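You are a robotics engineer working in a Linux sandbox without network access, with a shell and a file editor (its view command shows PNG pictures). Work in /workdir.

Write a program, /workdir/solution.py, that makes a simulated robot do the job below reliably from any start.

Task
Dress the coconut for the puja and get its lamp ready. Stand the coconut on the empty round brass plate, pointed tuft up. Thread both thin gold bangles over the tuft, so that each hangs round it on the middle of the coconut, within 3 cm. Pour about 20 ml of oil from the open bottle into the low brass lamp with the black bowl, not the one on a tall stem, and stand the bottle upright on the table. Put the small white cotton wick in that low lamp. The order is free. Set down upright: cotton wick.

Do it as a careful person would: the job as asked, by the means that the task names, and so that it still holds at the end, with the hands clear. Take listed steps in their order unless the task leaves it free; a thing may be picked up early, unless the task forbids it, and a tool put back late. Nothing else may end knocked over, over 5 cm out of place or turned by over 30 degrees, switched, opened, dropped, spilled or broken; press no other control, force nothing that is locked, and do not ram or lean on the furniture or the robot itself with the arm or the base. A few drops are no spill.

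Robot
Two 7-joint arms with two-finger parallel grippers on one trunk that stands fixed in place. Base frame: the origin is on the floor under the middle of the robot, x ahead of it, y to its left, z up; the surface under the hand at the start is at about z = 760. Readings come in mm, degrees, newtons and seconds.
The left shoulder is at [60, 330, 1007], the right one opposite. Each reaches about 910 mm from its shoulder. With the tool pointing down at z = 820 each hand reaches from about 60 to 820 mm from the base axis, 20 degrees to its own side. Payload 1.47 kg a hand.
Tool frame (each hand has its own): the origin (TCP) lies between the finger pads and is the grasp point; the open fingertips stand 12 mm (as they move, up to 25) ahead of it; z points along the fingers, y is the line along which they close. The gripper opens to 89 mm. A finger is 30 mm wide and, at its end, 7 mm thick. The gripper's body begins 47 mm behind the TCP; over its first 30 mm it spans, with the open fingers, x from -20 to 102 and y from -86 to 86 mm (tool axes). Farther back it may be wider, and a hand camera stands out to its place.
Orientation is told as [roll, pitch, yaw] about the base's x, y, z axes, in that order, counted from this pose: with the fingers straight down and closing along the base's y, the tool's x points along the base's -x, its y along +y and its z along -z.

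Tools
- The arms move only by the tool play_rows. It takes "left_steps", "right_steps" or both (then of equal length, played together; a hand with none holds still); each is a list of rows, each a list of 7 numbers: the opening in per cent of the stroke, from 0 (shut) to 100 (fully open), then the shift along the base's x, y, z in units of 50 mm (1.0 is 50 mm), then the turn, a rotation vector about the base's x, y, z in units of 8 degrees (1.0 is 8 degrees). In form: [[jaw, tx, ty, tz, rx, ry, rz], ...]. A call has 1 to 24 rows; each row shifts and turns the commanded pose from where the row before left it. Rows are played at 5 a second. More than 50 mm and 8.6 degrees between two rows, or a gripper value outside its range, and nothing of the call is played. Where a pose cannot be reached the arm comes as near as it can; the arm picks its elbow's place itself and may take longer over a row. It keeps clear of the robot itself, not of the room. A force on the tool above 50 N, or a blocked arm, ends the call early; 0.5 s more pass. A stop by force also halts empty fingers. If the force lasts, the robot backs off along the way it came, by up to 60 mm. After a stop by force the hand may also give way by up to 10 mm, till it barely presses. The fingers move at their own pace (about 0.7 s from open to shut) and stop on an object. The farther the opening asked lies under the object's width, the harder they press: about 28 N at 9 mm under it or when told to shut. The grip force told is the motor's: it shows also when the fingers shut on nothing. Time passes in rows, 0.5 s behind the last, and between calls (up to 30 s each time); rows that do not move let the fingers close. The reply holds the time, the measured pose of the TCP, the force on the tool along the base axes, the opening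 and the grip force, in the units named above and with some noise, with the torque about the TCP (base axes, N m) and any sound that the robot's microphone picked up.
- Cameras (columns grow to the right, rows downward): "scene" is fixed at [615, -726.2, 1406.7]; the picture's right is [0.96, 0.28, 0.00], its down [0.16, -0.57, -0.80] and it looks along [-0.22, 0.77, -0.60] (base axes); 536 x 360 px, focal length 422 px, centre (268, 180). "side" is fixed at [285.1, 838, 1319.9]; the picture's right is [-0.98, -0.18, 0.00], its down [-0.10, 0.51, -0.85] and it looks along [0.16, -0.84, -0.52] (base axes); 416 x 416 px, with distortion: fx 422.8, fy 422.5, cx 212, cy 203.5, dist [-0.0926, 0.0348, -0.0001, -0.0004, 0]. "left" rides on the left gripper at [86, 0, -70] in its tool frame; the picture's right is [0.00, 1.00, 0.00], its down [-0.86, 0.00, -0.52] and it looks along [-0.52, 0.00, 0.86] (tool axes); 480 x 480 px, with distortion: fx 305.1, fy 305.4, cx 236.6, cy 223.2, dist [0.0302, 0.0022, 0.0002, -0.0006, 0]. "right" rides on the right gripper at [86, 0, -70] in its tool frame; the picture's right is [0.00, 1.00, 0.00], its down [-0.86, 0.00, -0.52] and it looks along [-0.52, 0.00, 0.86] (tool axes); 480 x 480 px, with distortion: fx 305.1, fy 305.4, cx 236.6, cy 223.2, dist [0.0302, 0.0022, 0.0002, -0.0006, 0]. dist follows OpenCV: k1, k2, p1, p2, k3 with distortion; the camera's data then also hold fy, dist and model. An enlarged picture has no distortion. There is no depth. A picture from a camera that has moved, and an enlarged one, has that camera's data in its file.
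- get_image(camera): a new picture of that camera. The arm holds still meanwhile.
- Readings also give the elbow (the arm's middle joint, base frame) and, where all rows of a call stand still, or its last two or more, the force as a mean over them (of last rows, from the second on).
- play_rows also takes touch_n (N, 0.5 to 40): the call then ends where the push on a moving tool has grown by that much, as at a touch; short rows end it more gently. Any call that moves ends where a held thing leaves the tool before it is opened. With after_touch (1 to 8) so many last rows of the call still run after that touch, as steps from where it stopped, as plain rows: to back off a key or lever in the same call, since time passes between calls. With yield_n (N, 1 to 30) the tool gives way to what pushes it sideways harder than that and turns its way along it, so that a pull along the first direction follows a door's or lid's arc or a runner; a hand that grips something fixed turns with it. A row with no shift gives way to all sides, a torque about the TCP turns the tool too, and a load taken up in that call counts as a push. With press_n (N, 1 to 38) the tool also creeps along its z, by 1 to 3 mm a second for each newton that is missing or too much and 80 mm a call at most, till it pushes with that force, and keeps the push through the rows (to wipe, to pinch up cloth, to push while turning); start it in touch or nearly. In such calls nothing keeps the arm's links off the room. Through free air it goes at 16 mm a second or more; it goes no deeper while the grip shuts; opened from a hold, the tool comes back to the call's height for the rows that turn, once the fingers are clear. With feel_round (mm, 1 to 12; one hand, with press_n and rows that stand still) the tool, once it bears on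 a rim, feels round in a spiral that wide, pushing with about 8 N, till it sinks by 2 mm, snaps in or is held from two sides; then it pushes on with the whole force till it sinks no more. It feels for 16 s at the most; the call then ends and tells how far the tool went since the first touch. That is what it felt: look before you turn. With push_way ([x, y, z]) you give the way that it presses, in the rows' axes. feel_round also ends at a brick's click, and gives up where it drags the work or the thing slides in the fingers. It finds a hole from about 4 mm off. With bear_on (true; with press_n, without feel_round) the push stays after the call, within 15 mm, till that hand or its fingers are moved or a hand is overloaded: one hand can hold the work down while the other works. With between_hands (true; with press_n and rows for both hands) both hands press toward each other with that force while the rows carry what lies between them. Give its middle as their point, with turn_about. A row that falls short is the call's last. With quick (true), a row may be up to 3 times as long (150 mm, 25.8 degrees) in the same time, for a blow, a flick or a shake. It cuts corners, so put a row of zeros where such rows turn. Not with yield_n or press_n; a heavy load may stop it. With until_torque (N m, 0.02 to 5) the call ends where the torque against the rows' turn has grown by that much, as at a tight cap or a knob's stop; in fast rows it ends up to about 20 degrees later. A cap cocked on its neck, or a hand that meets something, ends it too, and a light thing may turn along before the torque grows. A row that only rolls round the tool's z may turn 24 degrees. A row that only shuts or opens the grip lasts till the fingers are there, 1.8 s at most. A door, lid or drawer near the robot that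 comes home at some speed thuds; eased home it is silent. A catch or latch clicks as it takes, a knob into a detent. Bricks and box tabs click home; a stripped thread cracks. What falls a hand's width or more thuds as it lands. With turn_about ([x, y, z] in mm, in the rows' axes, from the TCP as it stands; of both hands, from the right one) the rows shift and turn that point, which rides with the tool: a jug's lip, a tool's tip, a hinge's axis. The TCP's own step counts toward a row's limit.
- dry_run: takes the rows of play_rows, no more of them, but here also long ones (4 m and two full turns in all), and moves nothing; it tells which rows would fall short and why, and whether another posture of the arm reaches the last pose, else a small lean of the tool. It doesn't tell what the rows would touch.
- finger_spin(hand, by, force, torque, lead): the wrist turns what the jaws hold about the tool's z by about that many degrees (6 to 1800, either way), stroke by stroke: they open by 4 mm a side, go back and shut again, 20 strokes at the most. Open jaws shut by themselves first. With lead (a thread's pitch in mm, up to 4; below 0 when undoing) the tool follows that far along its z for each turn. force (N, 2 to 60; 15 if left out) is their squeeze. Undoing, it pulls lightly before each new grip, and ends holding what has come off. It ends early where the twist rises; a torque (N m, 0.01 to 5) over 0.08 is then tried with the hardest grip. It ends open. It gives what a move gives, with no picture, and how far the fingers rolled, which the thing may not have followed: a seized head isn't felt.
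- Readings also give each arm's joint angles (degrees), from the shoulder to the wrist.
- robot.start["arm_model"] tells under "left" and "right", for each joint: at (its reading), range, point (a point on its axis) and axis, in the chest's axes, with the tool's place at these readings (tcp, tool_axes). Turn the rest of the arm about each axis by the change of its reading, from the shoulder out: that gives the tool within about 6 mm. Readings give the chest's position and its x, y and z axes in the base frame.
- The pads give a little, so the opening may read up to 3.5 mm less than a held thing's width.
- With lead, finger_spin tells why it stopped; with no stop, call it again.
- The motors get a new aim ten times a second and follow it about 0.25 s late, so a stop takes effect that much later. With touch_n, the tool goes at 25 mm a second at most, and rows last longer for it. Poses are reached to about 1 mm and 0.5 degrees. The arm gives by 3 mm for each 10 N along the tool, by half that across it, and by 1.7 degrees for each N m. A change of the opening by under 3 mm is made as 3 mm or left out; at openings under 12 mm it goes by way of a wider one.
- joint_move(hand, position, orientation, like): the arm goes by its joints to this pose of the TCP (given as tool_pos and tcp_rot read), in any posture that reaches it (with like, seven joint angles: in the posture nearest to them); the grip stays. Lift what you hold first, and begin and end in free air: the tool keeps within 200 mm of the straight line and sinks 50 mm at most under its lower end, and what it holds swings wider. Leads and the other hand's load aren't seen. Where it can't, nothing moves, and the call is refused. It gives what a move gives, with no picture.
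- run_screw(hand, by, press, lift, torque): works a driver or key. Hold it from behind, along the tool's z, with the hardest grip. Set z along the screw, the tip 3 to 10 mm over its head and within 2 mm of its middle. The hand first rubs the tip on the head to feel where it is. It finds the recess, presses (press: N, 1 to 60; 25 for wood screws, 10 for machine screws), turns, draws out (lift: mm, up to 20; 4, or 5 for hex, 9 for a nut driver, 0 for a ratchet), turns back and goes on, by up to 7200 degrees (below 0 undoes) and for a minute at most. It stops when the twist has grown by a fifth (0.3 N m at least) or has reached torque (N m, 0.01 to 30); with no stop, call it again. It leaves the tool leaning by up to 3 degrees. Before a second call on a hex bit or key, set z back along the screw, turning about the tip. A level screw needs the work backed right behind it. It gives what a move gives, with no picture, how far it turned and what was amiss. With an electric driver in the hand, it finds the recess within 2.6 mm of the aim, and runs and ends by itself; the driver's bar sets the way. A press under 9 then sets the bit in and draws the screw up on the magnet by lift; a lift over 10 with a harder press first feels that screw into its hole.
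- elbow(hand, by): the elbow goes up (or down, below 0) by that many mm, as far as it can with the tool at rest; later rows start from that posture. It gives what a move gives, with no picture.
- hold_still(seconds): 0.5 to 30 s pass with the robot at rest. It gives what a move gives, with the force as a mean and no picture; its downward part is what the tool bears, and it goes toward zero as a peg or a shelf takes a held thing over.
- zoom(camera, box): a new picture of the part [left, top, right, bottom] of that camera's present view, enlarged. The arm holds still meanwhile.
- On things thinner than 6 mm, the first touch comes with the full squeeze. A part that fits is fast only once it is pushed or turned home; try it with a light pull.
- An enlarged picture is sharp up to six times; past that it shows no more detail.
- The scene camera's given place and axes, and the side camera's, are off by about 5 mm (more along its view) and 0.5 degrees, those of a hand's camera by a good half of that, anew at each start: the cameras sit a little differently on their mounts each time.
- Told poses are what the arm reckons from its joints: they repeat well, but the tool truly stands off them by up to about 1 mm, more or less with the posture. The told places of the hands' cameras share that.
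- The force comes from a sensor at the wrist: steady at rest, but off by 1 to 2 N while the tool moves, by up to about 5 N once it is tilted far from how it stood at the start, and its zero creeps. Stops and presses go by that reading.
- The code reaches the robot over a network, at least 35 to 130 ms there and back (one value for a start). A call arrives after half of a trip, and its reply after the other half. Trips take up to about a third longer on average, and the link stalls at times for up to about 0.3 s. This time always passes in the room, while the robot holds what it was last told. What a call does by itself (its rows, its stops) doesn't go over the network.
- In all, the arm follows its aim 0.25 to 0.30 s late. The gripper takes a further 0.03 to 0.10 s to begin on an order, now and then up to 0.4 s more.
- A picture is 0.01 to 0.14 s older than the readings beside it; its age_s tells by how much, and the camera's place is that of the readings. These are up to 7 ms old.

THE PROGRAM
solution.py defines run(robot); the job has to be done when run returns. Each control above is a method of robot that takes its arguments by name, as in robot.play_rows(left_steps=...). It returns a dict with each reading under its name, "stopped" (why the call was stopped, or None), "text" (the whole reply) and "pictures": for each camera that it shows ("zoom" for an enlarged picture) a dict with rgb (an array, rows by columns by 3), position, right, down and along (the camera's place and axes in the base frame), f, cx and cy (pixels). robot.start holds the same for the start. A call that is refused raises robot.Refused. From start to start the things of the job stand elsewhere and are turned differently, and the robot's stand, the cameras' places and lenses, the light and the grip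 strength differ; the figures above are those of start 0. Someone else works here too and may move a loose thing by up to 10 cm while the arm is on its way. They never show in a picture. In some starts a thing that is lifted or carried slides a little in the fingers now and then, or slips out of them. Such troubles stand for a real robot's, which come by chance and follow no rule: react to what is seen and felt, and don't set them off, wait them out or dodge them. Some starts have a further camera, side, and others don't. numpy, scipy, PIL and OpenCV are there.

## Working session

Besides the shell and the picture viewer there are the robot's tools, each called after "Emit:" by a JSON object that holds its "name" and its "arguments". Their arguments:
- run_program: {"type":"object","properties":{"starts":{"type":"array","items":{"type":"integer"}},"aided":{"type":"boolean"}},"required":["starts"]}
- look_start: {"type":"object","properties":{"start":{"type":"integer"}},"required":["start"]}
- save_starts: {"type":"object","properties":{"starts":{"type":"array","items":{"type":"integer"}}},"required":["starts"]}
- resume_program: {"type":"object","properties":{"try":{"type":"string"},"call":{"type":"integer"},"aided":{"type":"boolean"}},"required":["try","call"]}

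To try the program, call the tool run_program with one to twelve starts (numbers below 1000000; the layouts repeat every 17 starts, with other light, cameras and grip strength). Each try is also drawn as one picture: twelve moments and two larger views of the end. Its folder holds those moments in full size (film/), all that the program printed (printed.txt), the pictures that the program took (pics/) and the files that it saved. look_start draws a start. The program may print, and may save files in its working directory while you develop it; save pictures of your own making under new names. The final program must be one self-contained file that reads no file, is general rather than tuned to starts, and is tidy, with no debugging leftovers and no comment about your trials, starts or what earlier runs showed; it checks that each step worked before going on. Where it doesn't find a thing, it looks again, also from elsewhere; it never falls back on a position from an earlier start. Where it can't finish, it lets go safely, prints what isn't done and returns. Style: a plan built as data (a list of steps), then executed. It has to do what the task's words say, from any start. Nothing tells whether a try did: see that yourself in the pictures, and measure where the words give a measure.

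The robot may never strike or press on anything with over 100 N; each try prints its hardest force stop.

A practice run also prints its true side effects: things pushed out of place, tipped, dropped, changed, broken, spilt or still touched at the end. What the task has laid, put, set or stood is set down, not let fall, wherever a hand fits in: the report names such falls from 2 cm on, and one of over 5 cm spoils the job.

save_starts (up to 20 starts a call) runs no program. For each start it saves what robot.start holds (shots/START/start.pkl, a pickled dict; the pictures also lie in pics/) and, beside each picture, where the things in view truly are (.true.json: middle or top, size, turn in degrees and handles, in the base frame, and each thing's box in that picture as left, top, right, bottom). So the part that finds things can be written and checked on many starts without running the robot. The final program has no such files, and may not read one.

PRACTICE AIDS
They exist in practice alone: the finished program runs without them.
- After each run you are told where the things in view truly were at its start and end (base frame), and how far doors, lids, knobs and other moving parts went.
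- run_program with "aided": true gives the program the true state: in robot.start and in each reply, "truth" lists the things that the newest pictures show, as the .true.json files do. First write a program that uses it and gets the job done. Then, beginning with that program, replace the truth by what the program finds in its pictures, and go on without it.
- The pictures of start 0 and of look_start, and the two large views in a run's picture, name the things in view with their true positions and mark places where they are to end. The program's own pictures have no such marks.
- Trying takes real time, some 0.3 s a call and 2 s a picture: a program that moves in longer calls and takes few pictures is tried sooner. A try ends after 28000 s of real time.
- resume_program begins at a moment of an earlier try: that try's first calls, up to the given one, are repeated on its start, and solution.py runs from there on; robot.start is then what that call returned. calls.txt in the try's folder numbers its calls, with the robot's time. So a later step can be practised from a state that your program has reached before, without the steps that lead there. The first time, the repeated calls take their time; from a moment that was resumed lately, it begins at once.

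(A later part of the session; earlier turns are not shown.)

Emit:
{"name": "run_program", "arguments": {"starts": [160,161,162,163,164,165,166,167,168,169,170,171]}}

```text
start 160: the program ran to its end; ended at 369 s after 295 calls; force stops 0; side effects: none; picture: runs/045_start160/film.png
truly, at the start (base frame, mm): coconut middle [578.0, 129.0, 838.0], turned 84.0 degrees; brass flower plate middle [545.0, -70.0, 769.0], turned -90.0 degrees; gold bangle middle [428.0, 198.0, 762.0], turned 52.0 degrees; gold bangle middle [559.0, -330.0, 762.0], turned 108.0 degrees; lamp oil bottle middle [441.0, -512.0, 834.0], turned 55.0 degrees; low brass lamp middle [425.0, -350.0, 781.0], turned -39.0 degrees; puja table top [770.0, -50.0, 760.0], turned -90.0 degrees; cotton wick middle [499.0, 258.0, 774.0], turned -173.0 degrees; kubera lamp top [429.0, -345.0, 782.0], turned -39.0 degrees; cash box lock middle [702.0, 505.0, 826.0], turned to 0.0 degrees (shut 0.0, open 90.0); cash box lid middle [746.0, 505.0, 840.0], turned to -0.0 degrees (shut 0.0, open 105.0)
truly, at the end (base frame, mm): coconut middle [547.0, -71.0, 842.0], turned 83.0 degrees; brass flower plate middle [545.0, -70.0, 769.0], turned -90.0 degrees; gold bangle middle [545.0, -71.0, 874.0], turned 85.0 degrees; gold bangle middle [543.0, -72.0, 877.0], turned 44.0 degrees; lamp oil bottle middle [440.0, -512.0, 834.0], turned 55.0 degrees; low brass lamp middle [425.0, -350.0, 781.0], turned -39.0 degrees; puja table top [770.0, -50.0, 760.0], turned -90.0 degrees; cotton wick middle [430.0, -342.0, 796.0], turned 131.0 degrees; kubera lamp top [429.0, -345.0, 782.0], turned -39.0 degrees
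truly, parts that move: cash box lock turns from 0 (shut) to 90 (open) degrees: 0 at the start, 0 to 0 on the way, 0 at the end; cash box lid turns from 0 (shut) to 105 (open) degrees: -0 at the start, -0 to -0 on the way, -0 at the end; rubber key tag turns from 0 (shut) to 100 (open) degrees: -0 at the start, -0 to -0 on the way, -0 at the end; large split ring turns from 0 (shut) to 110 (open) degrees: -0 at the start, -0 to -0 on the way, -0 at the end; medallion turns from 0 (shut) to 100 (open) degrees: 0 at the start, 0 to 0 on the way, 0 at the end; locker door turns from 0 (shut) to 120 (open) degrees: 0 at the start, 0 to 0 on the way, 0 at the end
All steps are done.

start 161: the program ran to its end; ended at 380 s after 317 calls; force stops 0; side effects: none; picture: runs/045_start161/film.png
truly, at the start (base frame, mm): coconut middle [530.0, 200.0, 838.0], turned -90.0 degrees; brass flower plate middle [495.0, 30.0, 769.0], turned -90.0 degrees; gold bangle middle [375.0, 254.0, 762.0], turned 126.0 degrees; gold bangle middle [382.0, -275.0, 762.0], turned -59.0 degrees; lamp oil bottle middle [576.0, -306.0, 834.0], turned -74.0 degrees; low brass lamp middle [389.0, -161.0, 781.0], turned 7.0 degrees; puja table top [720.0, 50.0, 760.0], turned -90.0 degrees; cotton wick middle [520.0, 377.0, 774.0], turned 144.0 degrees; kubera lamp top [388.0, -155.0, 782.0], turned 7.0 degrees
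truly, at the end (base frame, mm): coconut middle [497.0, 32.0, 842.0], turned -91.0 degrees; brass flower plate middle [495.0, 30.0, 769.0], turned -90.0 degrees; gold bangle middle [498.0, 31.0, 874.0], turned 158.0 degrees; gold bangle middle [493.0, 33.0, 878.0], turned -93.0 degrees; lamp oil bottle middle [576.0, -306.0, 834.0], turned -74.0 degrees; low brass lamp middle [389.0, -161.0, 781.0], turned 7.0 degrees; puja table top [720.0, 50.0, 760.0], turned -90.0 degrees; cotton wick middle [388.0, -152.0, 796.0], turned 79.0 degrees; kubera lamp top [388.0, -155.0, 782.0], turned 7.0 degrees; oil bottle cap middle [600.0, -370.0, 767.0], turned -90.0 degrees
truly, parts that move: right table drawer slides from 0 (shut) to 260 (open) mm: 0 at the start, 0 to 0 on the way, 0 at the end; locker door turns from 0 (shut) to 120 (open) degrees: 0 at the start, 0 to 0 on the way, 0 at the end; left table drawer slides from 0 (shut) to 260 (open) mm: 0 at the start, 0 to 0 on the way, 0 at the end; rubber key tag turns from 0 (shut) to 100 (open) degrees: -0 at the start, -0 to -0 on the way, -0 at the end; large split ring turns from 0 (shut) to 110 (open) degrees: -0 at the start, -0 to -0 on the way, -0 at the end; medallion turns from 0 (shut) to 100 (open) degrees: 0 at the start, 0 to 0 on the way, 0 at the end; cash box lock turns from 0 (shut) to 90 (open) degrees: 0 at the start, 0 to 0 on the way, 0 at the end; cash box lid turns from 0 (shut) to 105 (open) degrees: -0 at the start, -0 to -0 on the way, -0 at the end
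All steps are done.

start 162: the program ran to its end; ended at 396 s after 312 calls; force stops 0; side effects: none; picture: runs/045_start162/film.png
truly, at the start (base frame, mm): coconut middle [512.0, 159.0, 838.0], turned -61.0 degrees; brass flower plate middle [595.0, -20.0, 769.0], turned -90.0 degrees; gold bangle middle [466.0, 330.0, 762.0], turned 35.0 degrees; gold bangle middle [438.0, -100.0, 762.0], turned 92.0 degrees; lamp oil bottle middle [469.0, -322.0, 834.0], turned 138.0 degrees; low brass lamp middle [592.0, -410.0, 781.0], turned -39.0 degrees; puja table top [820.0, 0.0, 760.0], turned -90.0 degrees; cotton wick middle [653.0, 458.0, 774.0], turned -18.0 degrees; kubera lamp top [596.0, -405.0, 782.0], turned -39.0 degrees
truly, at the end (base frame, mm): coconut middle [594.0, -18.0, 842.0], turned -62.0 degrees; brass flower plate middle [595.0, -20.0, 769.0], turned -90.0 degrees; gold bangle middle [594.0, -17.0, 874.0], turned 69.0 degrees; gold bangle middle [591.0, -18.0, 878.0], turned 77.0 degrees; lamp oil bottle middle [465.0, -318.0, 834.0], turned 138.0 degrees; low brass lamp middle [592.0, -410.0, 781.0], turned -39.0 degrees; puja table top [820.0, 0.0, 760.0], turned -90.0 degrees; cotton wick middle [599.0, -404.0, 796.0], turned -76.0 degrees; kubera lamp top [596.0, -405.0, 782.0], turned -39.0 degrees
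truly, parts that move: locker door turns from 0 (shut) to 120 (open) degrees: 0 at the start, 0 to 0 on the way, 0 at the end; rubber key tag turns from 0 (shut) to 100 (open) degrees: -0 at the start, -0 to -0 on the way, -0 at the end; large split ring turns from 0 (shut) to 110 (open) degrees: -0 at the start, -0 to -0 on the way, -0 at the end; medallion turns from 0 (shut) to 100 (open) degrees: 0 at the start, 0 to 0 on the way, 0 at the end; cash box lock turns from 0 (shut) to 90 (open) degrees: 0 at the start, 0 to 0 on the way, 0 at the end; cash box lid turns from 0 (shut) to 105 (open) degrees: -0 at the start, -0 to -0 on the way, -0 at the end
All steps are done.

start 163: the program ran to its end; ended at 373 s after 319 calls; force stops 0; side effects: none; picture: runs/045_start163/film.png
truly, at the start (base frame, mm): coconut middle [571.0, 185.0, 838.0], turned 4.0 degrees; brass flower plate middle [545.0, -20.0, 769.0], turned -90.0 degrees; gold bangle middle [435.0, 140.0, 762.0], turned 30.0 degrees; gold bangle middle [473.0, -179.0, 762.0], turned 19.0 degrees; lamp oil bottle middle [541.0, -448.0, 834.0], turned -106.0 degrees; low brass lamp middle [561.0, -342.0, 781.0], turned 151.0 degrees; puja table top [770.0, 0.0, 760.0], turned -90.0 degrees; cotton wick middle [499.0, 328.0, 774.0], turned 13.0 degrees; kubera lamp top [558.0, -347.0, 782.0], turned 151.0 degrees; oil bottle cap middle [650.0, -420.0, 767.0], turned -90.0 degrees
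truly, at the end (base frame, mm): coconut middle [545.0, -18.0, 842.0], turned 3.0 degrees; brass flower plate middle [545.0, -20.0, 769.0], turned -90.0 degrees; gold bangle middle [544.0, -15.0, 878.0], turned 50.0 degrees; gold bangle middle [545.0, -18.0, 874.0], turned -48.0 degrees; lamp oil bottle middle [540.0, -445.0, 834.0], turned -105.0 degrees; low brass lamp middle [561.0, -342.0, 781.0], turned 151.0 degrees; puja table top [770.0, 0.0, 760.0], turned -90.0 degrees; cotton wick middle [559.0, -341.0, 796.0], turned -42.0 degrees; kubera lamp top [558.0, -347.0, 782.0], turned 151.0 degrees
truly, parts that move: locker door turns from 0 (shut) to 120 (open) degrees: 0 at the start, 0 to 0 on the way, 0 at the end; rubber key tag turns from 0 (shut) to 100 (open) degrees: -0 at the start, -0 to -0 on the way, -0 at the end; large split ring turns from 0 (shut) to 110 (open) degrees: -0 at the start, -0 to -0 on the way, -0 at the end; medallion turns from 0 (shut) to 100 (open) degrees: 0 at the start, 0 to 0 on the way, 0 at the end
All steps are done.

start 164: the program ran to its end; ended at 394 s after 308 calls; force stops 0; side effects: none; picture: runs/045_start164/film.png
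truly, at the start (base frame, mm): coconut middle [581.0, 327.0, 838.0], turned 166.0 degrees; brass flower plate middle [595.0, 30.0, 769.0], turned -90.0 degrees; gold bangle middle [447.0, 241.0, 762.0], turned 25.0 degrees; gold bangle middle [456.0, -187.0, 762.0], turned -52.0 degrees; lamp oil bottle middle [622.0, -279.0, 834.0], turned 44.0 degrees; low brass lamp middle [562.0, -141.0, 781.0], turned -173.0 degrees; puja table top [820.0, 50.0, 760.0], turned -90.0 degrees; cotton wick middle [646.0, 421.0, 774.0], turned -119.0 degrees; kubera lamp top [563.0, -147.0, 782.0], turned -173.0 degrees
truly, at the end (base frame, mm): coconut middle [596.0, 29.0, 842.0], turned 162.0 degrees; brass flower plate middle [595.0, 30.0, 769.0], turned -90.0 degrees; gold bangle middle [595.0, 30.0, 874.0], turned 46.0 degrees; gold bangle middle [593.0, 27.0, 877.0], turned -77.0 degrees; lamp oil bottle middle [621.0, -279.0, 834.0], turned 44.0 degrees; low brass lamp middle [562.0, -141.0, 781.0], turned -173.0 degrees; puja table top [820.0, 50.0, 760.0], turned -90.0 degrees; cotton wick middle [564.0, -144.0, 796.0], turned 145.0 degrees; kubera lamp top [563.0, -147.0, 782.0], turned -173.0 degrees
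truly, parts that move: rubber key tag turns from 0 (shut) to 100 (open) degrees: -0 at the start, -0 to -0 on the way, -0 at the end; large split ring turns from 0 (shut) to 110 (open) degrees: -0 at the start, -0 to -0 on the way, -0 at the end; medallion turns from 0 (shut) to 100 (open) degrees: 0 at the start, 0 to 0 on the way, 0 at the end
All steps are done.

start 165: the program ran to its end; ended at 429 s after 330 calls; force stops 0; side effects: none; picture: runs/045_start165/film.png
truly, at the start (base frame, mm): coconut middle [492.0, 145.0, 838.0], turned -12.0 degrees; brass flower plate middle [495.0, -20.0, 769.0], turned -90.0 degrees; gold bangle middle [363.0, 244.0, 762.0], turned 9.0 degrees; gold bangle middle [370.0, -262.0, 762.0], turned -7.0 degrees; lamp oil bottle middle [439.0, -348.0, 834.0], turned 136.0 degrees; low brass lamp middle [540.0, -179.0, 781.0], turned 66.0 degrees; puja table top [720.0, 0.0, 760.0], turned -90.0 degrees; cotton wick middle [339.0, 419.0, 774.0], turned -162.0 degrees; kubera lamp top [535.0, -177.0, 782.0], turned 66.0 degrees
truly, at the end (base frame, mm): coconut middle [493.0, -19.0, 842.0], turned -13.0 degrees; brass flower plate middle [495.0, -20.0, 769.0], turned -90.0 degrees; gold bangle middle [490.0, -17.0, 878.0], turned -125.0 degrees; gold bangle middle [493.0, -19.0, 873.0], turned -40.0 degrees; lamp oil bottle middle [437.0, -347.0, 834.0], turned 137.0 degrees; low brass lamp middle [540.0, -179.0, 781.0], turned 66.0 degrees; puja table top [720.0, 0.0, 760.0], turned -90.0 degrees; cotton wick middle [536.0, -176.0, 796.0], turned 112.0 degrees; kubera lamp top [535.0, -177.0, 782.0], turned 66.0 degrees
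truly, parts that move: rubber key tag turns from 0 (shut) to 100 (open) degrees: -0 at the start, -0 to -0 on the way, -0 at the end; large split ring turns from 0 (shut) to 110 (open) degrees: -0 at the start, -0 to -0 on the way, -0 at the end; medallion turns from 0 (shut) to 100 (open) degrees: 0 at the start, 0 to 0 on the way, 0 at the end; cash box lock turns from 0 (shut) to 90 (open) degrees: 0 at the start, 0 to 0 on the way, 0 at the end; cash box lid turns from 0 (shut) to 105 (open) degrees: -0 at the start, -0 to -0 on the way, -0 at the end
thread the second bangle: stopped in row 10 (left hand): the held thing left the tool; the commanded pose is now the measured one
All steps are done.

start 166: the program ran to its end; ended at 393 s after 317 calls; force stops 0; side effects: none; picture: runs/045_start166/film.png
truly, at the start (base frame, mm): coconut middle [580.0, 150.0, 838.0], turned -90.0 degrees; brass flower plate middle [545.0, -20.0, 769.0], turned -90.0 degrees; gold bangle middle [395.0, 114.0, 762.0], turned -146.0 degrees; gold bangle middle [440.0, -212.0, 762.0], turned -42.0 degrees; lamp oil bottle middle [510.0, -372.0, 834.0], turned 174.0 degrees; low brass lamp middle [562.0, -199.0, 781.0], turned 65.0 degrees; puja table top [770.0, 0.0, 760.0], turned -90.0 degrees; cotton wick middle [505.0, 306.0, 774.0], turned -20.0 degrees; kubera lamp top [557.0, -196.0, 782.0], turned 65.0 degrees
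truly, at the end (base frame, mm): coconut middle [543.0, -14.0, 842.0], turned -94.0 degrees; brass flower plate middle [545.0, -20.0, 769.0], turned -90.0 degrees; gold bangle middle [543.0, -11.0, 878.0], turned -140.0 degrees; gold bangle middle [542.0, -13.0, 874.0], turned -72.0 degrees; lamp oil bottle middle [506.0, -370.0, 834.0], turned 175.0 degrees; low brass lamp middle [562.0, -199.0, 781.0], turned 65.0 degrees; puja table top [770.0, 0.0, 760.0], turned -90.0 degrees; cotton wick middle [560.0, -192.0, 796.0], turned -68.0 degrees; kubera lamp top [557.0, -196.0, 782.0], turned 65.0 degrees
truly, parts that move: rubber key tag turns from 0 (shut) to 100 (open) degrees: -0 at the start, -0 to -0 on the way, -0 at the end; large split ring turns from 0 (shut) to 110 (open) degrees: -0 at the start, -0 to -0 on the way, -0 at the end; medallion turns from 0 (shut) to 100 (open) degrees: 0 at the start, 0 to 0 on the way, 0 at the end; cash box lock turns from 0 (shut) to 90 (open) degrees: 0 at the start, 0 to 0 on the way, 0 at the end
stand the wick in the lamp: the wick is not where it was
All steps are done.

start 167: the program ran to its end; ended at 463 s after 369 calls; force stops 0; side effects: none; picture: runs/045_start167/film.png
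truly, at the start (base frame, mm): coconut middle [528.0, 364.0, 838.0], turned 90.0 degrees; brass flower plate middle [487.0, -9.0, 769.0], turned 180.0 degrees; gold bangle middle [346.0, 172.0, 762.0], turned 40.0 degrees; gold bangle middle [404.0, -273.0, 762.0], turned -125.0 degrees; lamp oil bottle middle [509.0, -377.0, 834.0], turned 79.0 degrees; low brass lamp middle [523.0, -246.0, 781.0], turned -83.0 degrees; puja table top [720.0, 0.0, 760.0], turned -90.0 degrees; cotton wick middle [390.0, 291.0, 774.0], turned 8.0 degrees; kubera lamp top [529.0, -245.0, 782.0], turned -83.0 degrees
truly, at the end (base frame, mm): coconut middle [483.0, 47.0, 842.0], turned 90.0 degrees; brass flower plate middle [483.0, 47.0, 769.0], turned 180.0 degrees; gold bangle middle [480.0, 48.0, 878.0], turned 42.0 degrees; gold bangle middle [484.0, 48.0, 874.0], turned -160.0 degrees; lamp oil bottle middle [510.0, -379.0, 834.0], turned 77.0 degrees; low brass lamp middle [523.0, -246.0, 781.0], turned -83.0 degrees; puja table top [720.0, 0.0, 760.0], turned -90.0 degrees; cotton wick middle [528.0, -243.0, 796.0], turned -60.0 degrees; kubera lamp top [529.0, -245.0, 782.0], turned -83.0 degrees
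truly, parts that move: locker door turns from 0 (shut) to 120 (open) degrees: 0 at the start, 0 to 0 on the way, 0 at the end; rubber key tag turns from 0 (shut) to 100 (open) degrees: -0 at the start, -0 to -0 on the way, -0 at the end; large split ring turns from 0 (shut) to 110 (open) degrees: -0 at the start, -0 to -0 on the way, -0 at the end; medallion turns from 0 (shut) to 100 (open) degrees: 0 at the start, 0 to 0 on the way, 0 at the end; cash box lock turns from 0 (shut) to 90 (open) degrees: 0 at the start, 0 to 0 on the way, 0 at the end; cash box lid turns from 0 (shut) to 105 (open) degrees: -0 at the start, -0 to -0 on the way, -0 at the end
stand the coconut on the plate: lost sight of the plate
All steps are done.

start 168: the program ran to its end; ended at 520 s after 380 calls; force stops 0; side effects: none; picture: runs/045_start168/film.png
truly, at the start (base frame, mm): coconut middle [523.0, 276.0, 838.0], turned -83.0 degrees; brass flower plate middle [495.0, 30.0, 769.0], turned -90.0 degrees; gold bangle middle [383.0, 308.0, 762.0], turned 152.0 degrees; gold bangle middle [554.0, -186.0, 762.0], turned 8.0 degrees; lamp oil bottle middle [675.0, -369.0, 834.0], turned 0.0 degrees; low brass lamp middle [390.0, -239.0, 781.0], turned -66.0 degrees; puja table top [720.0, 50.0, 760.0], turned -90.0 degrees; cotton wick middle [373.0, 446.0, 774.0], turned 140.0 degrees; kubera lamp top [395.0, -237.0, 782.0], turned -66.0 degrees
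truly, at the end (base frame, mm): coconut middle [493.0, 34.0, 842.0], turned -82.0 degrees; brass flower plate middle [495.0, 30.0, 769.0], turned -90.0 degrees; gold bangle middle [492.0, 36.0, 874.0], turned -141.0 degrees; gold bangle middle [492.0, 33.0, 878.0], turned 85.0 degrees; lamp oil bottle middle [676.0, -370.0, 834.0], turned 4.0 degrees; low brass lamp middle [390.0, -239.0, 781.0], turned -66.0 degrees; puja table top [720.0, 50.0, 760.0], turned -90.0 degrees; cotton wick middle [397.0, -237.0, 796.0], turned 49.0 degrees; kubera lamp top [395.0, -237.0, 782.0], turned -66.0 degrees; oil bottle cap middle [600.0, -370.0, 767.0], turned -90.0 degrees
truly, parts that move: locker lock turns from 0 (shut) to 90 (open) degrees: 0 at the start, 0 to 0 on the way, 0 at the end; locker door turns from 0 (shut) to 120 (open) degrees: 0 at the start, 0 to 0 on the way, 0 at the end; rubber key tag turns from 0 (shut) to 100 (open) degrees: -0 at the start, -0.1 to -0 on the way, -0.1 at the end; large split ring turns from 0 (shut) to 110 (open) degrees: -0 at the start, -0 to -0 on the way, -0 at the end; medallion turns from 0 (shut) to 100 (open) degrees: 0 at the start, 0 to 0 on the way, 0 at the end; cash box lock turns from 0 (shut) to 90 (open) degrees: 0 at the start, 0 to 0 on the way, 0 at the end; cash box lid turns from 0 (shut) to 105 (open) degrees: -0 at the start, -0 to -0 on the way, -0 at the end
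thread the first bangle: the fingers did not close on the bangle
thread the first bangle: the fingers did not close on the bangle
thread the first bangle: stopped in row 10 (right hand): the held thing left the tool; the commanded pose is now the measured one
All steps are done.

start 169: the program ran to its end; ended at 416 s after 326 calls; force stops 0; side effects: none; picture: runs/045_start169/film.png
truly, at the start (base frame, mm): coconut middle [580.0, 150.0, 838.0], turned -90.0 degrees; brass flower plate middle [545.0, -20.0, 769.0], turned -90.0 degrees; gold bangle middle [436.0, 227.0, 762.0], turned -46.0 degrees; gold bangle middle [497.0, -194.0, 762.0], turned -157.0 degrees; lamp oil bottle middle [461.0, -283.0, 834.0], turned -82.0 degrees; low brass lamp middle [640.0, -325.0, 781.0], turned -4.0 degrees; puja table top [770.0, 0.0, 760.0], turned -90.0 degrees; cotton wick middle [371.0, 398.0, 774.0], turned 175.0 degrees; kubera lamp top [640.0, -319.0, 782.0], turned -4.0 degrees
truly, at the end (base frame, mm): coconut middle [549.0, -24.0, 842.0], turned -89.0 degrees; brass flower plate middle [545.0, -20.0, 769.0], turned -90.0 degrees; gold bangle middle [550.0, -24.0, 873.0], turned -21.0 degrees; gold bangle middle [546.0, -25.0, 878.0], turned 118.0 degrees; lamp oil bottle middle [461.0, -284.0, 834.0], turned -81.0 degrees; low brass lamp middle [640.0, -325.0, 781.0], turned -4.0 degrees; puja table top [770.0, 0.0, 760.0], turned -90.0 degrees; cotton wick middle [641.0, -319.0, 796.0], turned 61.0 degrees; kubera lamp top [640.0, -319.0, 782.0], turned -4.0 degrees
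truly, parts that move: locker door turns from 0 (shut) to 120 (open) degrees: 0 at the start, 0 to 0 on the way, 0 at the end; rubber key tag turns from 0 (shut) to 100 (open) degrees: -0 at the start, -0 to -0 on the way, -0 at the end; large split ring turns from 0 (shut) to 110 (open) degrees: -0 at the start, -0 to -0 on the way, -0 at the end; medallion turns from 0 (shut) to 100 (open) degrees: 0 at the start, 0 to 0 on the way, 0 at the end; cash box lock turns from 0 (shut) to 90 (open) degrees: 0 at the start, 0 to 0 on the way, 0 at the end; cash box lid turns from 0 (shut) to 105 (open) degrees: -0 at the start, -0 to -0 on the way, -0 at the end
thread the second bangle: the fingers did not close on the bangle
All steps are done.

start 170: the program ran to its end; ended at 398 s after 302 calls; force stops 0; side effects: none; picture: runs/045_start170/film.png
truly, at the start (base frame, mm): coconut middle [473.0, 178.0, 838.0], turned 100.0 degrees; brass flower plate middle [545.0, -20.0, 769.0], turned -90.0 degrees; gold bangle middle [525.0, 370.0, 762.0], turned 53.0 degrees; gold bangle middle [485.0, -191.0, 762.0], turned 9.0 degrees; lamp oil bottle middle [647.0, -316.0, 834.0], turned -137.0 degrees; low brass lamp middle [584.0, -200.0, 781.0], turned -90.0 degrees; puja table top [770.0, 0.0, 760.0], turned -90.0 degrees; cotton wick middle [547.0, 286.0, 774.0], turned 120.0 degrees; kubera lamp top [590.0, -200.0, 782.0], turned -90.0 degrees
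truly, at the end (base frame, mm): coconut middle [545.0, -20.0, 842.0], turned 98.0 degrees; brass flower plate middle [545.0, -20.0, 769.0], turned -90.0 degrees; gold bangle middle [543.0, -18.0, 878.0], turned 100.0 degrees; gold bangle middle [544.0, -23.0, 874.0], turned 7.0 degrees; lamp oil bottle middle [650.0, -320.0, 834.0], turned -135.0 degrees; low brass lamp middle [584.0, -200.0, 781.0], turned -90.0 degrees; puja table top [770.0, 0.0, 760.0], turned -90.0 degrees; cotton wick middle [594.0, -203.0, 796.0], turned 64.0 degrees; kubera lamp top [590.0, -200.0, 782.0], turned -90.0 degrees
truly, parts that move: locker door turns from 0 (shut) to 120 (open) degrees: 0 at the start, 0 to 0 on the way, 0 at the end; rubber key tag turns from 0 (shut) to 100 (open) degrees: -0 at the start, -0 to -0 on the way, -0 at the end; large split ring turns from 0 (shut) to 110 (open) degrees: -0 at the start, -0 to -0 on the way, -0 at the end; medallion turns from 0 (shut) to 100 (open) degrees: 0 at the start, 0 to 0 on the way, 0 at the end; cash box lock turns from 0 (shut) to 90 (open) degrees: 0 at the start, 0 to 0 on the way, 0 at the end
All steps are done.

start 171: the program ran to its end; ended at 415 s after 327 calls; force stops 0; side effects: none; picture: runs/045_start171/film.png
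truly, at the start (base frame, mm): coconut middle [580.0, 383.0, 838.0], turned 89.0 degrees; brass flower plate middle [545.0, 30.0, 769.0], turned -90.0 degrees; gold bangle middle [473.0, 240.0, 762.0], turned -89.0 degrees; gold bangle middle [487.0, -137.0, 762.0], turned 12.0 degrees; lamp oil bottle middle [481.0, -489.0, 834.0], turned 22.0 degrees; low brass lamp middle [647.0, -263.0, 781.0], turned 90.0 degrees; puja table top [770.0, 50.0, 760.0], turned -90.0 degrees; cotton wick middle [569.0, 515.0, 774.0], turned -169.0 degrees; kubera lamp top [641.0, -263.0, 782.0], turned 90.0 degrees; oil bottle cap middle [650.0, -370.0, 767.0], turned -90.0 degrees; right table drawer middle [550.0, -230.0, 663.0], slid to 0.0 (shut 0.0, open 260.0); left table drawer middle [550.0, 330.0, 663.0], slid to 0.0 (shut 0.0, open 260.0)
truly, at the end (base frame, mm): coconut middle [542.0, 27.0, 842.0], turned 90.0 degrees; brass flower plate middle [545.0, 30.0, 769.0], turned -90.0 degrees; gold bangle middle [537.0, 26.0, 878.0], turned -47.0 degrees; gold bangle middle [539.0, 27.0, 874.0], turned -6.0 degrees; lamp oil bottle middle [482.0, -491.0, 834.0], turned 24.0 degrees; low brass lamp middle [647.0, -263.0, 781.0], turned 90.0 degrees; puja table top [770.0, 50.0, 760.0], turned -90.0 degrees; cotton wick middle [641.0, -260.0, 796.0], turned 78.0 degrees; kubera lamp top [641.0, -263.0, 782.0], turned 90.0 degrees
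truly, parts that move: right table drawer slides from 0 (shut) to 260 (open) mm: 0 at the start, 0 to 0 on the way, 0 at the end; left table drawer slides from 0 (shut) to 260 (open) mm: 0 at the start, 0 to 0 on the way, 0 at the end; locker door turns from 0 (shut) to 120 (open) degrees: 0 at the start, 0 to 0 on the way, 0 at the end; rubber key tag turns from 0 (shut) to 100 (open) degrees: -0 at the start, -0 to -0 on the way, -0 at the end; large split ring turns from 0 (shut) to 110 (open) degrees: -0 at the start, -0 to -0 on the way, -0 at the end; medallion turns from 0 (shut) to 100 (open) degrees: 0 at the start, 0 to 0 on the way, 0 at the end; cash box lock turns from 0 (shut) to 90 (open) degrees: 0 at the start, 0 to 0 on the way, 0 at the end; cash box lid turns from 0 (shut) to 105 (open) degrees: -0 at the start, -0 to -0 on the way, -0 at the end
All steps are done.
```

```bash
cd /workdir && cmp solution.py final_045.py && echo same && ls && ls -d */045* 2>/dev/null | head -20
```

```text
same
__pycache__
ana.py
build.py
final_037.py
final_043.py
final_045.py
hooks
lib.py
pics
runs
shots
solution.py
src
src_017
src_030
src_036
src_043
start0
v
runs/045_start160
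runs/045_start161
runs/045_start162
runs/045_start163
runs/045_start164
runs/045_start165
runs/045_start166
runs/045_start167
runs/045_start168
runs/045_start169
runs/045_start170
runs/045_start171
```

```bash
cd /workdir && grep -n "def take_bangle" -A75 solution.py
```

```text
1052:    def take_bangle(self, hand):
1053-        """Grip the bangle across its width, with the fingertips on the table."""
1054-        body = self.body
1055-        spot = above(self.scene["bangle"], TABLE + fingertips(STROKE))
1056-        pose = self.roomiest(hand, spot, STROKE, ["bangle"], toward=self.scene["plate"])
1057-        bangle = self.close_in(hand, "bangle", pose)
1058-        body.move({hand: pose._replace(at=above(bangle, pose.at[2] + 16))}, speed=15)
1059-        ensure(body.feel_down(hand, 24) and hand.pose.at[2] < pose.at[2] + 7, "the fingers did not reach the table")
1060-        # The fingertips advance as they close; the hand gives way so that they just brush the table.
1061-        for rise, opening in ((4, 78), (2.2, 72)):
1062-            body.play({hand: [hand.pose.shifted(rise * UP)]})
1063-            body.grip(hand, opening)
1064-        body.grip(hand, BANGLE_SQUEEZE)
1065-        ensure(self.holds_bangle(hand), "the fingers did not close on the bangle")
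1066-        self.scene.things["bangle"].pop(0)
1067-
1068-    @staticmethod
1069-    def holds_bangle(hand):
1070-        return 62 < hand.read("width") < 72
1071-
1072-    def regrip_bangle(self, hand, plate):
1073-        """The very fingertips hold the bangle poorly: lean it on the plate's rim, where they reach well under it."""
1074-        body, scene, pick = self.body, self.scene, hand.pose
1075-
1076-        def leaning(heading):
1077-            middle = plate + PROP_HEIGHT * UP - PROP_RADIUS * way(heading)
1078-            return Pose.placing(HELD_AT_TIPS, middle, heading, PROP_TILT)
1079-
1080-        def cost(pose):
1081-            room = scene.room(pose.at - 20 * way(pose.heading))
1082-            return (2 * scene.crowding([pose.shifted(-8 * UP)], 78, ["plate"], LOADS["bangle"]) + strain(hand, pose) / 2
1083-                    + np.interp(room, [10, 30, 45], [100, 10, 0]) + apart(pose.at, pick.at) / 10)
1084-
1085-        lean = self.ranked([leaning(hand.facing(plate) + turn) for turn in range(-110, 111, 5)], cost)[0]
1086-        self.carry_low(hand, lean, "bangle")
1087-        body.move({hand: lean}, speed=8)
1088-        body.grip(hand, 78)
1089-        body.move({hand: lean.shifted(6 * way(lean.heading) - 3 * UP)})
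1090-        body.feel_down(hand, 14)
1091-        body.play({hand: [hand.pose.shifted(2.5 * UP)]})
1092-        body.grip(hand, 0)
1093-        ensure(self.holds_bangle(hand), "the fingers did not close on the leaning bangle")
1094-
1095-    def hang_bangle(self, hand, coconut):
1096-        """Bring the held bangle over the tuft and lower it to a touch; if that fails, lay it back."""
1097-        body, pick = self.body, hand.pose
1098-        over = min((Pose.placing(HELD_DEEP, coconut + (OVER_TUFT + 0.6 * tilt) * UP, hand.facing(coconut), tilt)
1099-                    for tilt in (0, 8, 16)), key=lambda pose: strain(hand, pose) + 2 * pose.tilt)
1100-        try:
1101-            body.move({hand: pick.shifted(12 * UP)}, speed=6)
1102-            body.move({hand: hand.pose.at_height(over.at[2] + 6)}, speed=25)
1103-            body.move({hand: over}, speed=30)
1104-            self.confirm(body.look(hand), "coconut", 22, MARKS["coconut"]._replace(least=0.2))
1105-            ensure(self.holds_bangle(hand), "the bangle slipped from the fingers")
1106-            body.move({hand: hand.pose.shifted((BANGLE_SEAT + 26 - OVER_TUFT) * UP)}, speed=12)
1107-            ensure(body.feel_down(hand, 42 + 0.6 * over.tilt, force=2), "the bangle did not meet the coconut")
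1108-        except Setback:
1109-            if self.holds_bangle(hand):
1110-                body.travel({hand: pick.shifted(25 * UP)})
1111-                body.feel_down(hand, 28)
1112-            if apart(hand.pose.at, over.at) > 10:   # one that slips right over the tuft may well hang there
1113-                raise
1114-
1115-    def clear_plate(self):
1116-        """Draw a bangle that has fallen on the plate's rim outward, toward the table."""
1117-        body = self.body
1118-        view = self.from_above(body.nearest(self.scene["plate"]), self.scene["plate"])
1119-        plate = self.confirm(view, "plate", 40)
1120-        stray = view.leaning_bangle(plate)
1121-        if not stray:
1122-            return
1123-        outward, radius = stray
1124-        if radius < BALANCE:   # partly under the coconut: hook it with the shut fingertips, just over the rim
1125-            corner = plate + (radius + 22) * way(outward) + 19.5 * UP
1126-            opening, start = 0, Pose.placing(HOOK_CORNER, corner, outward, -20)
1127-        else:                  # grip it across its width, just outside the rim
```

```bash
cd /workdir && for s in 167 168 169; do echo == $s; ls runs/045_start$s; cat runs/045_start$s/printed.txt | head -40; done; grep -n "BANGLE_SQUEEZE" solution.py; grep -n "def grip" -A14 solution.py
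```

```text
== 167
calls.txt
film
film.png
pics
printed.txt
solution.py
stand the coconut on the plate: lost sight of the plate
All steps are done.
== 168
calls.txt
film
film.png
pics
printed.txt
solution.py
thread the first bangle: the fingers did not close on the bangle
thread the first bangle: the fingers did not close on the bangle
thread the first bangle: stopped in row 10 (right hand): the held thing left the tool; the commanded pose is now the measured one
All steps are done.
== 169
calls.txt
film
film.png
pics
printed.txt
solution.py
thread the second bangle: the fingers did not close on the bangle
All steps are done.
589:BANGLE_SQUEEZE = 54                              # the opening that presses on it with the whole force
1064:        body.grip(hand, BANGLE_SQUEEZE)
351:    def grip(self, hand, opening):
352-        """Set the fingers; returns the opening that they come to."""
353-        hand.opening = opening
354-        self.play({hand: [hand.pose]})
355-        return float(hand.read("width"))
356-
357-    def forces(self, seconds):
358-        """The mean force on each tool while the robot stands still."""
359-        self.readings.update(self.robot.hold_still(seconds=seconds))
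360-        return {hand: hand.read("mean force") for hand in self.hands}
361-
362-    def reaches(self, paths):
363-        reply = self.robot.dry_run(**{f"{hand.name}_steps": hand.rows(path) for hand, path in paths.items()})
364-        return not any("would fall short" in key for key in reply)
365-
```

```bash
cd /workdir && sed -n 1,20p runs/045_start169/calls.txt | cut -c1-250; wc -l runs/045_start169/calls.txt runs/045_start168/calls.txt; ls runs/045_start169/pics | head -80
```

```text
1 5.4 s play_rows
2 9.0 s play_rows
3 9.1 s get_image
4 9.2 s get_image
5 11.8 s play_rows
6 11.9 s zoom
7 14.0 s play_rows
8 14.1 s zoom
9 14.2 s dry_run
10 18.8 s play_rows
11 19.6 s play_rows
12 19.7 s zoom
13 21.6 s play_rows
14 21.7 s get_image
15 24.0 s play_rows
16 24.1 s get_image
17 27.2 s play_rows
18 27.3 s get_image
19 29.1 s play_rows
20 29.2 s get_image
  326 runs/045_start169/calls.txt
  380 runs/045_start168/calls.txt
  706 total
000_left.json
000_left.png
000_right.json
000_right.png
000_scene.json
000_scene.png
000_side.json
000_side.png
004_left.json
004_left.png
005_right.json
005_right.png
008_zoom.json
008_zoom.png
010_zoom.json
010_zoom.png
015_zoom.json
015_zoom.png
017_right.json
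017_right.png
020_right.json
020_right.png
022_right.json
022_right.png
025_right.json
025_right.png
026_right.json
026_right.png
029_right.json
029_right.png
032_right.json
032_right.png
034_right.json
034_right.png
036_right.json
036_right.png
037_zoom.json
037_zoom.png
041_zoom.json
041_zoom.png
044_zoom.json
044_zoom.png
046_zoom.json
046_zoom.png
048_zoom.json
048_zoom.png
050_zoom.json
050_zoom.png
052_zoom.json
052_zoom.png
054_zoom.json
054_zoom.png
057_zoom.json
057_zoom.png
059_zoom.json
059_zoom.png
061_zoom.json
061_zoom.png
063_zoom.json
063_zoom.png
065_zoom.json
065_zoom.png
067_zoom.json
067_zoom.png
070_zoom.json
070_zoom.png
072_zoom.json
072_zoom.png
074_zoom.json
074_zoom.png
076_zoom.json
076_zoom.png
078_zoom.json
078_zoom.png
080_zoom.json
080_zoom.png
083_zoom.json
083_zoom.png
085_zoom.json
085_zoom.png
```

View /workdir/runs/045_start167/film.png

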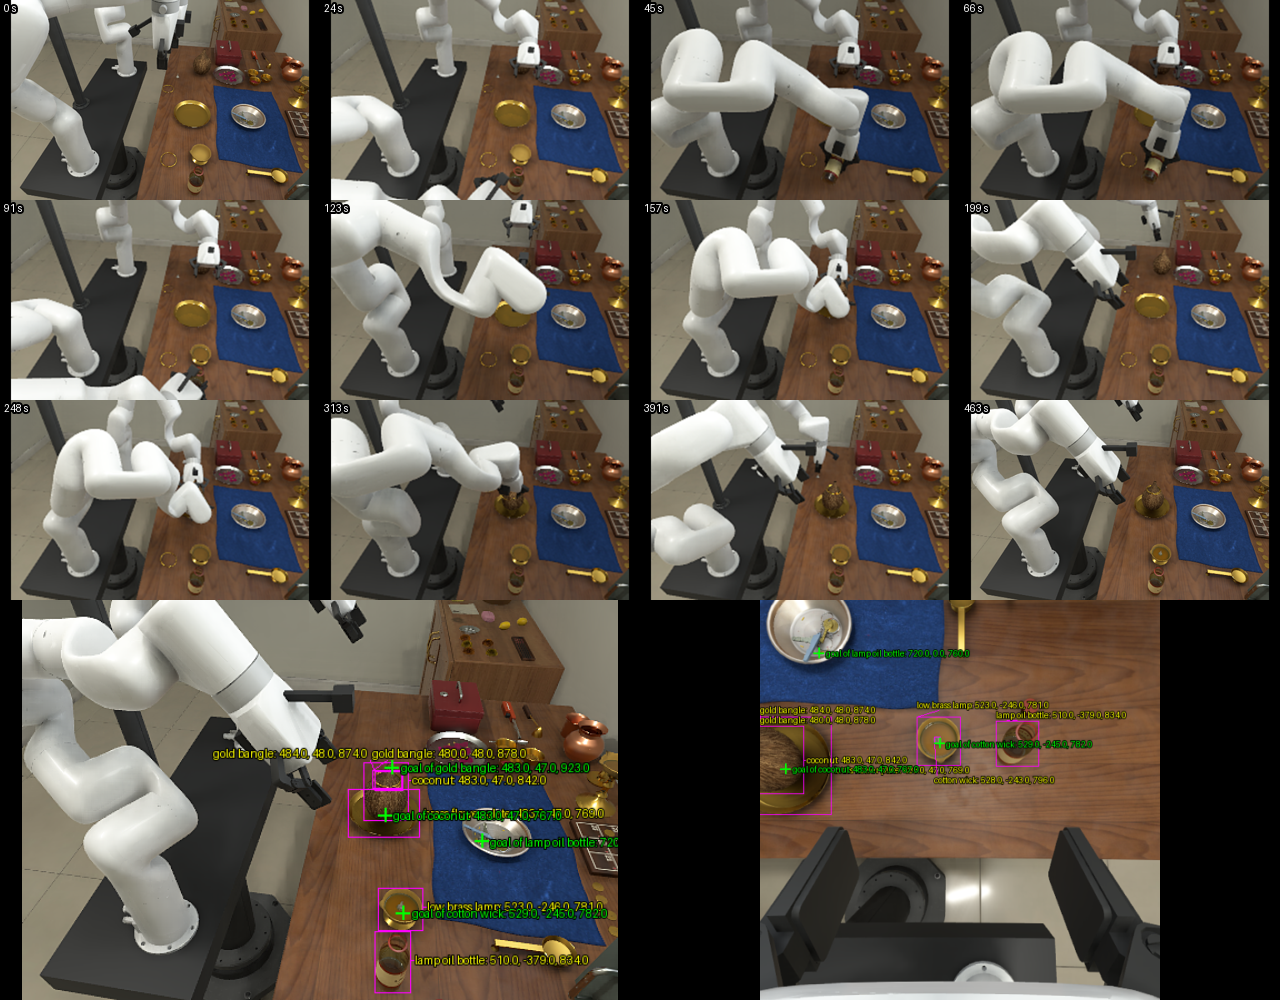

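```bash
cd /workdir && cat runs/045_start169/calls.txt | sed -n '200,326p' | awk '{printf "%s:%s:%s  ", $1,$2,$4} END {print ""}'; echo; ls runs/045_start169/pics | grep png | tail -50 | tr '\n' ' '; echo; cat build.py; cat hooks/b2.py; sed -n '/^def run/,$p' solution.py
```

```text
200:226.6:get_image  201:228.4:play_rows  202:232.7:play_rows  203:234.0:play_rows  204:235.6:play_rows  205:237.3:play_rows  206:237.3:zoom  207:240.4:play_rows  208:240.5:get_image  209:240.6:get_image  210:242.8:play_rows  211:243.5:play_rows  212:243.6:get_image  213:243.7:get_image  214:247.5:play_rows  215:247.6:zoom  216:248.8:play_rows  217:248.8:zoom  218:253.1:play_rows  219:253.1:zoom  220:255.6:play_rows  221:255.7:zoom  222:257.4:play_rows  223:260.2:play_rows  224:261.0:play_rows  225:262.0:play_rows  226:262.8:play_rows  227:263.8:play_rows  228:264.8:play_rows  229:266.5:play_rows  230:269.1:play_rows  231:274.5:play_rows  232:276.2:joint_move  233:277.0:play_rows  234:277.0:get_image  235:277.1:get_image  236:280.9:play_rows  237:281.0:zoom  238:282.3:play_rows  239:282.3:zoom  240:286.9:play_rows  241:287.0:zoom  242:289.5:play_rows  243:289.5:zoom  244:291.2:play_rows  245:294.4:play_rows  246:295.2:play_rows  247:296.2:play_rows  248:297.0:play_rows  249:298.0:play_rows  250:299.3:play_rows  251:300.8:play_rows  252:301.7:play_rows  253:304.5:play_rows  254:305.7:play_rows  255:306.7:play_rows  256:307.5:play_rows  257:309.4:play_rows  258:310.2:play_rows  259:311.7:play_rows  260:313.1:play_rows  261:315.7:play_rows  262:318.5:play_rows  263:318.5:get_image  264:320.3:play_rows  265:323.7:play_rows  266:325.0:play_rows  267:326.4:play_rows  268:328.1:play_rows  269:328.2:zoom  270:331.1:play_rows  271:331.1:get_image  272:331.2:get_image  273:333.1:play_rows  274:333.2:get_image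  275:333.3:get_image  276:335.4:play_rows  277:337.8:play_rows  278:337.8:zoom  279:340.3:play_rows  280:340.3:zoom  281:342.9:play_rows  282:344.0:play_rows  283:345.4:play_rows  284:346.2:play_rows  285:350.4:play_rows  286:351.2:play_rows  287:354.7:play_rows  288:356.0:play_rows  289:357.8:play_rows  290:360.0:play_rows  291:363.4:play_rows  292:364.8:play_rows  293:364.8:get_image  294:364.9:get_image  295:368.5:play_rows  296:368.6:zoom  297:369.9:play_rows  298:373.6:play_rows  299:373.7:zoom  300:376.1:play_rows  301:376.2:zoom  302:378.7:play_rows  303:379.9:play_rows  304:381.3:play_rows  305:383.5:play_rows  306:388.9:play_rows  307:388.9:get_image  308:391.6:play_rows  309:395.0:play_rows  310:396.3:play_rows  311:398.1:play_rows  312:400.1:play_rows  313:401.8:play_rows  314:401.9:zoom  315:404.5:play_rows  316:405.9:play_rows  317:405.9:get_image  318:406.0:get_image  319:410.1:play_rows  320:410.1:zoom  321:411.3:play_rows  322:411.3:zoom  323:414.3:play_rows  324:414.4:get_image  325:414.5:get_image  326:416.4:play_rows  

151_right.png 171_left.png 172_right.png 190_left.png 191_right.png 193_zoom.png 196_zoom.png 198_left.png 199_right.png 201_zoom.png 203_zoom.png 206_zoom.png 208_zoom.png 230_left.png 237_zoom.png 239_left.png 240_right.png 243_left.png 244_right.png 247_zoom.png 249_zoom.png 251_zoom.png 253_zoom.png 268_left.png 269_right.png 271_zoom.png 273_zoom.png 275_zoom.png 277_zoom.png 299_right.png 306_zoom.png 308_left.png 309_right.png 311_left.png 312_right.png 315_zoom.png 317_zoom.png 332_left.png 333_right.png 335_zoom.png 338_zoom.png 340_zoom.png 347_right.png 354_zoom.png 358_left.png 359_right.png 361_zoom.png 363_zoom.png 365_left.png 366_right.png 
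import glob,sys,re
src=''.join(open(f).read() for f in sorted(glob.glob('/workdir/src/[a-z]_*.py')))
if sys.argv[1:]==['final']:
    src=''.join(l for l in src.splitlines(True) if not re.match(r'\s*dbg\(',l) and not l.rstrip().endswith('# dbg'))
else:
    src+='\n\n'+open('/workdir/src/dev.py').read()+''.join('\n'+open(f).read() for f in sys.argv[1:])
open('/workdir/solution.py','w').write(src); compile(src,'s','exec'); print(src.count('\n'),'lines')
PLAN[:] = [Step("bangle", Job.thread_bangle, {"count": 2}, 2)]
def run(robot):
    job = Job(robot)
    undone = [step.name for step in PLAN if not execute(robot, job, step)]
    print("Not done: " + "; ".join(undone) if undone else "All steps are done.")
```

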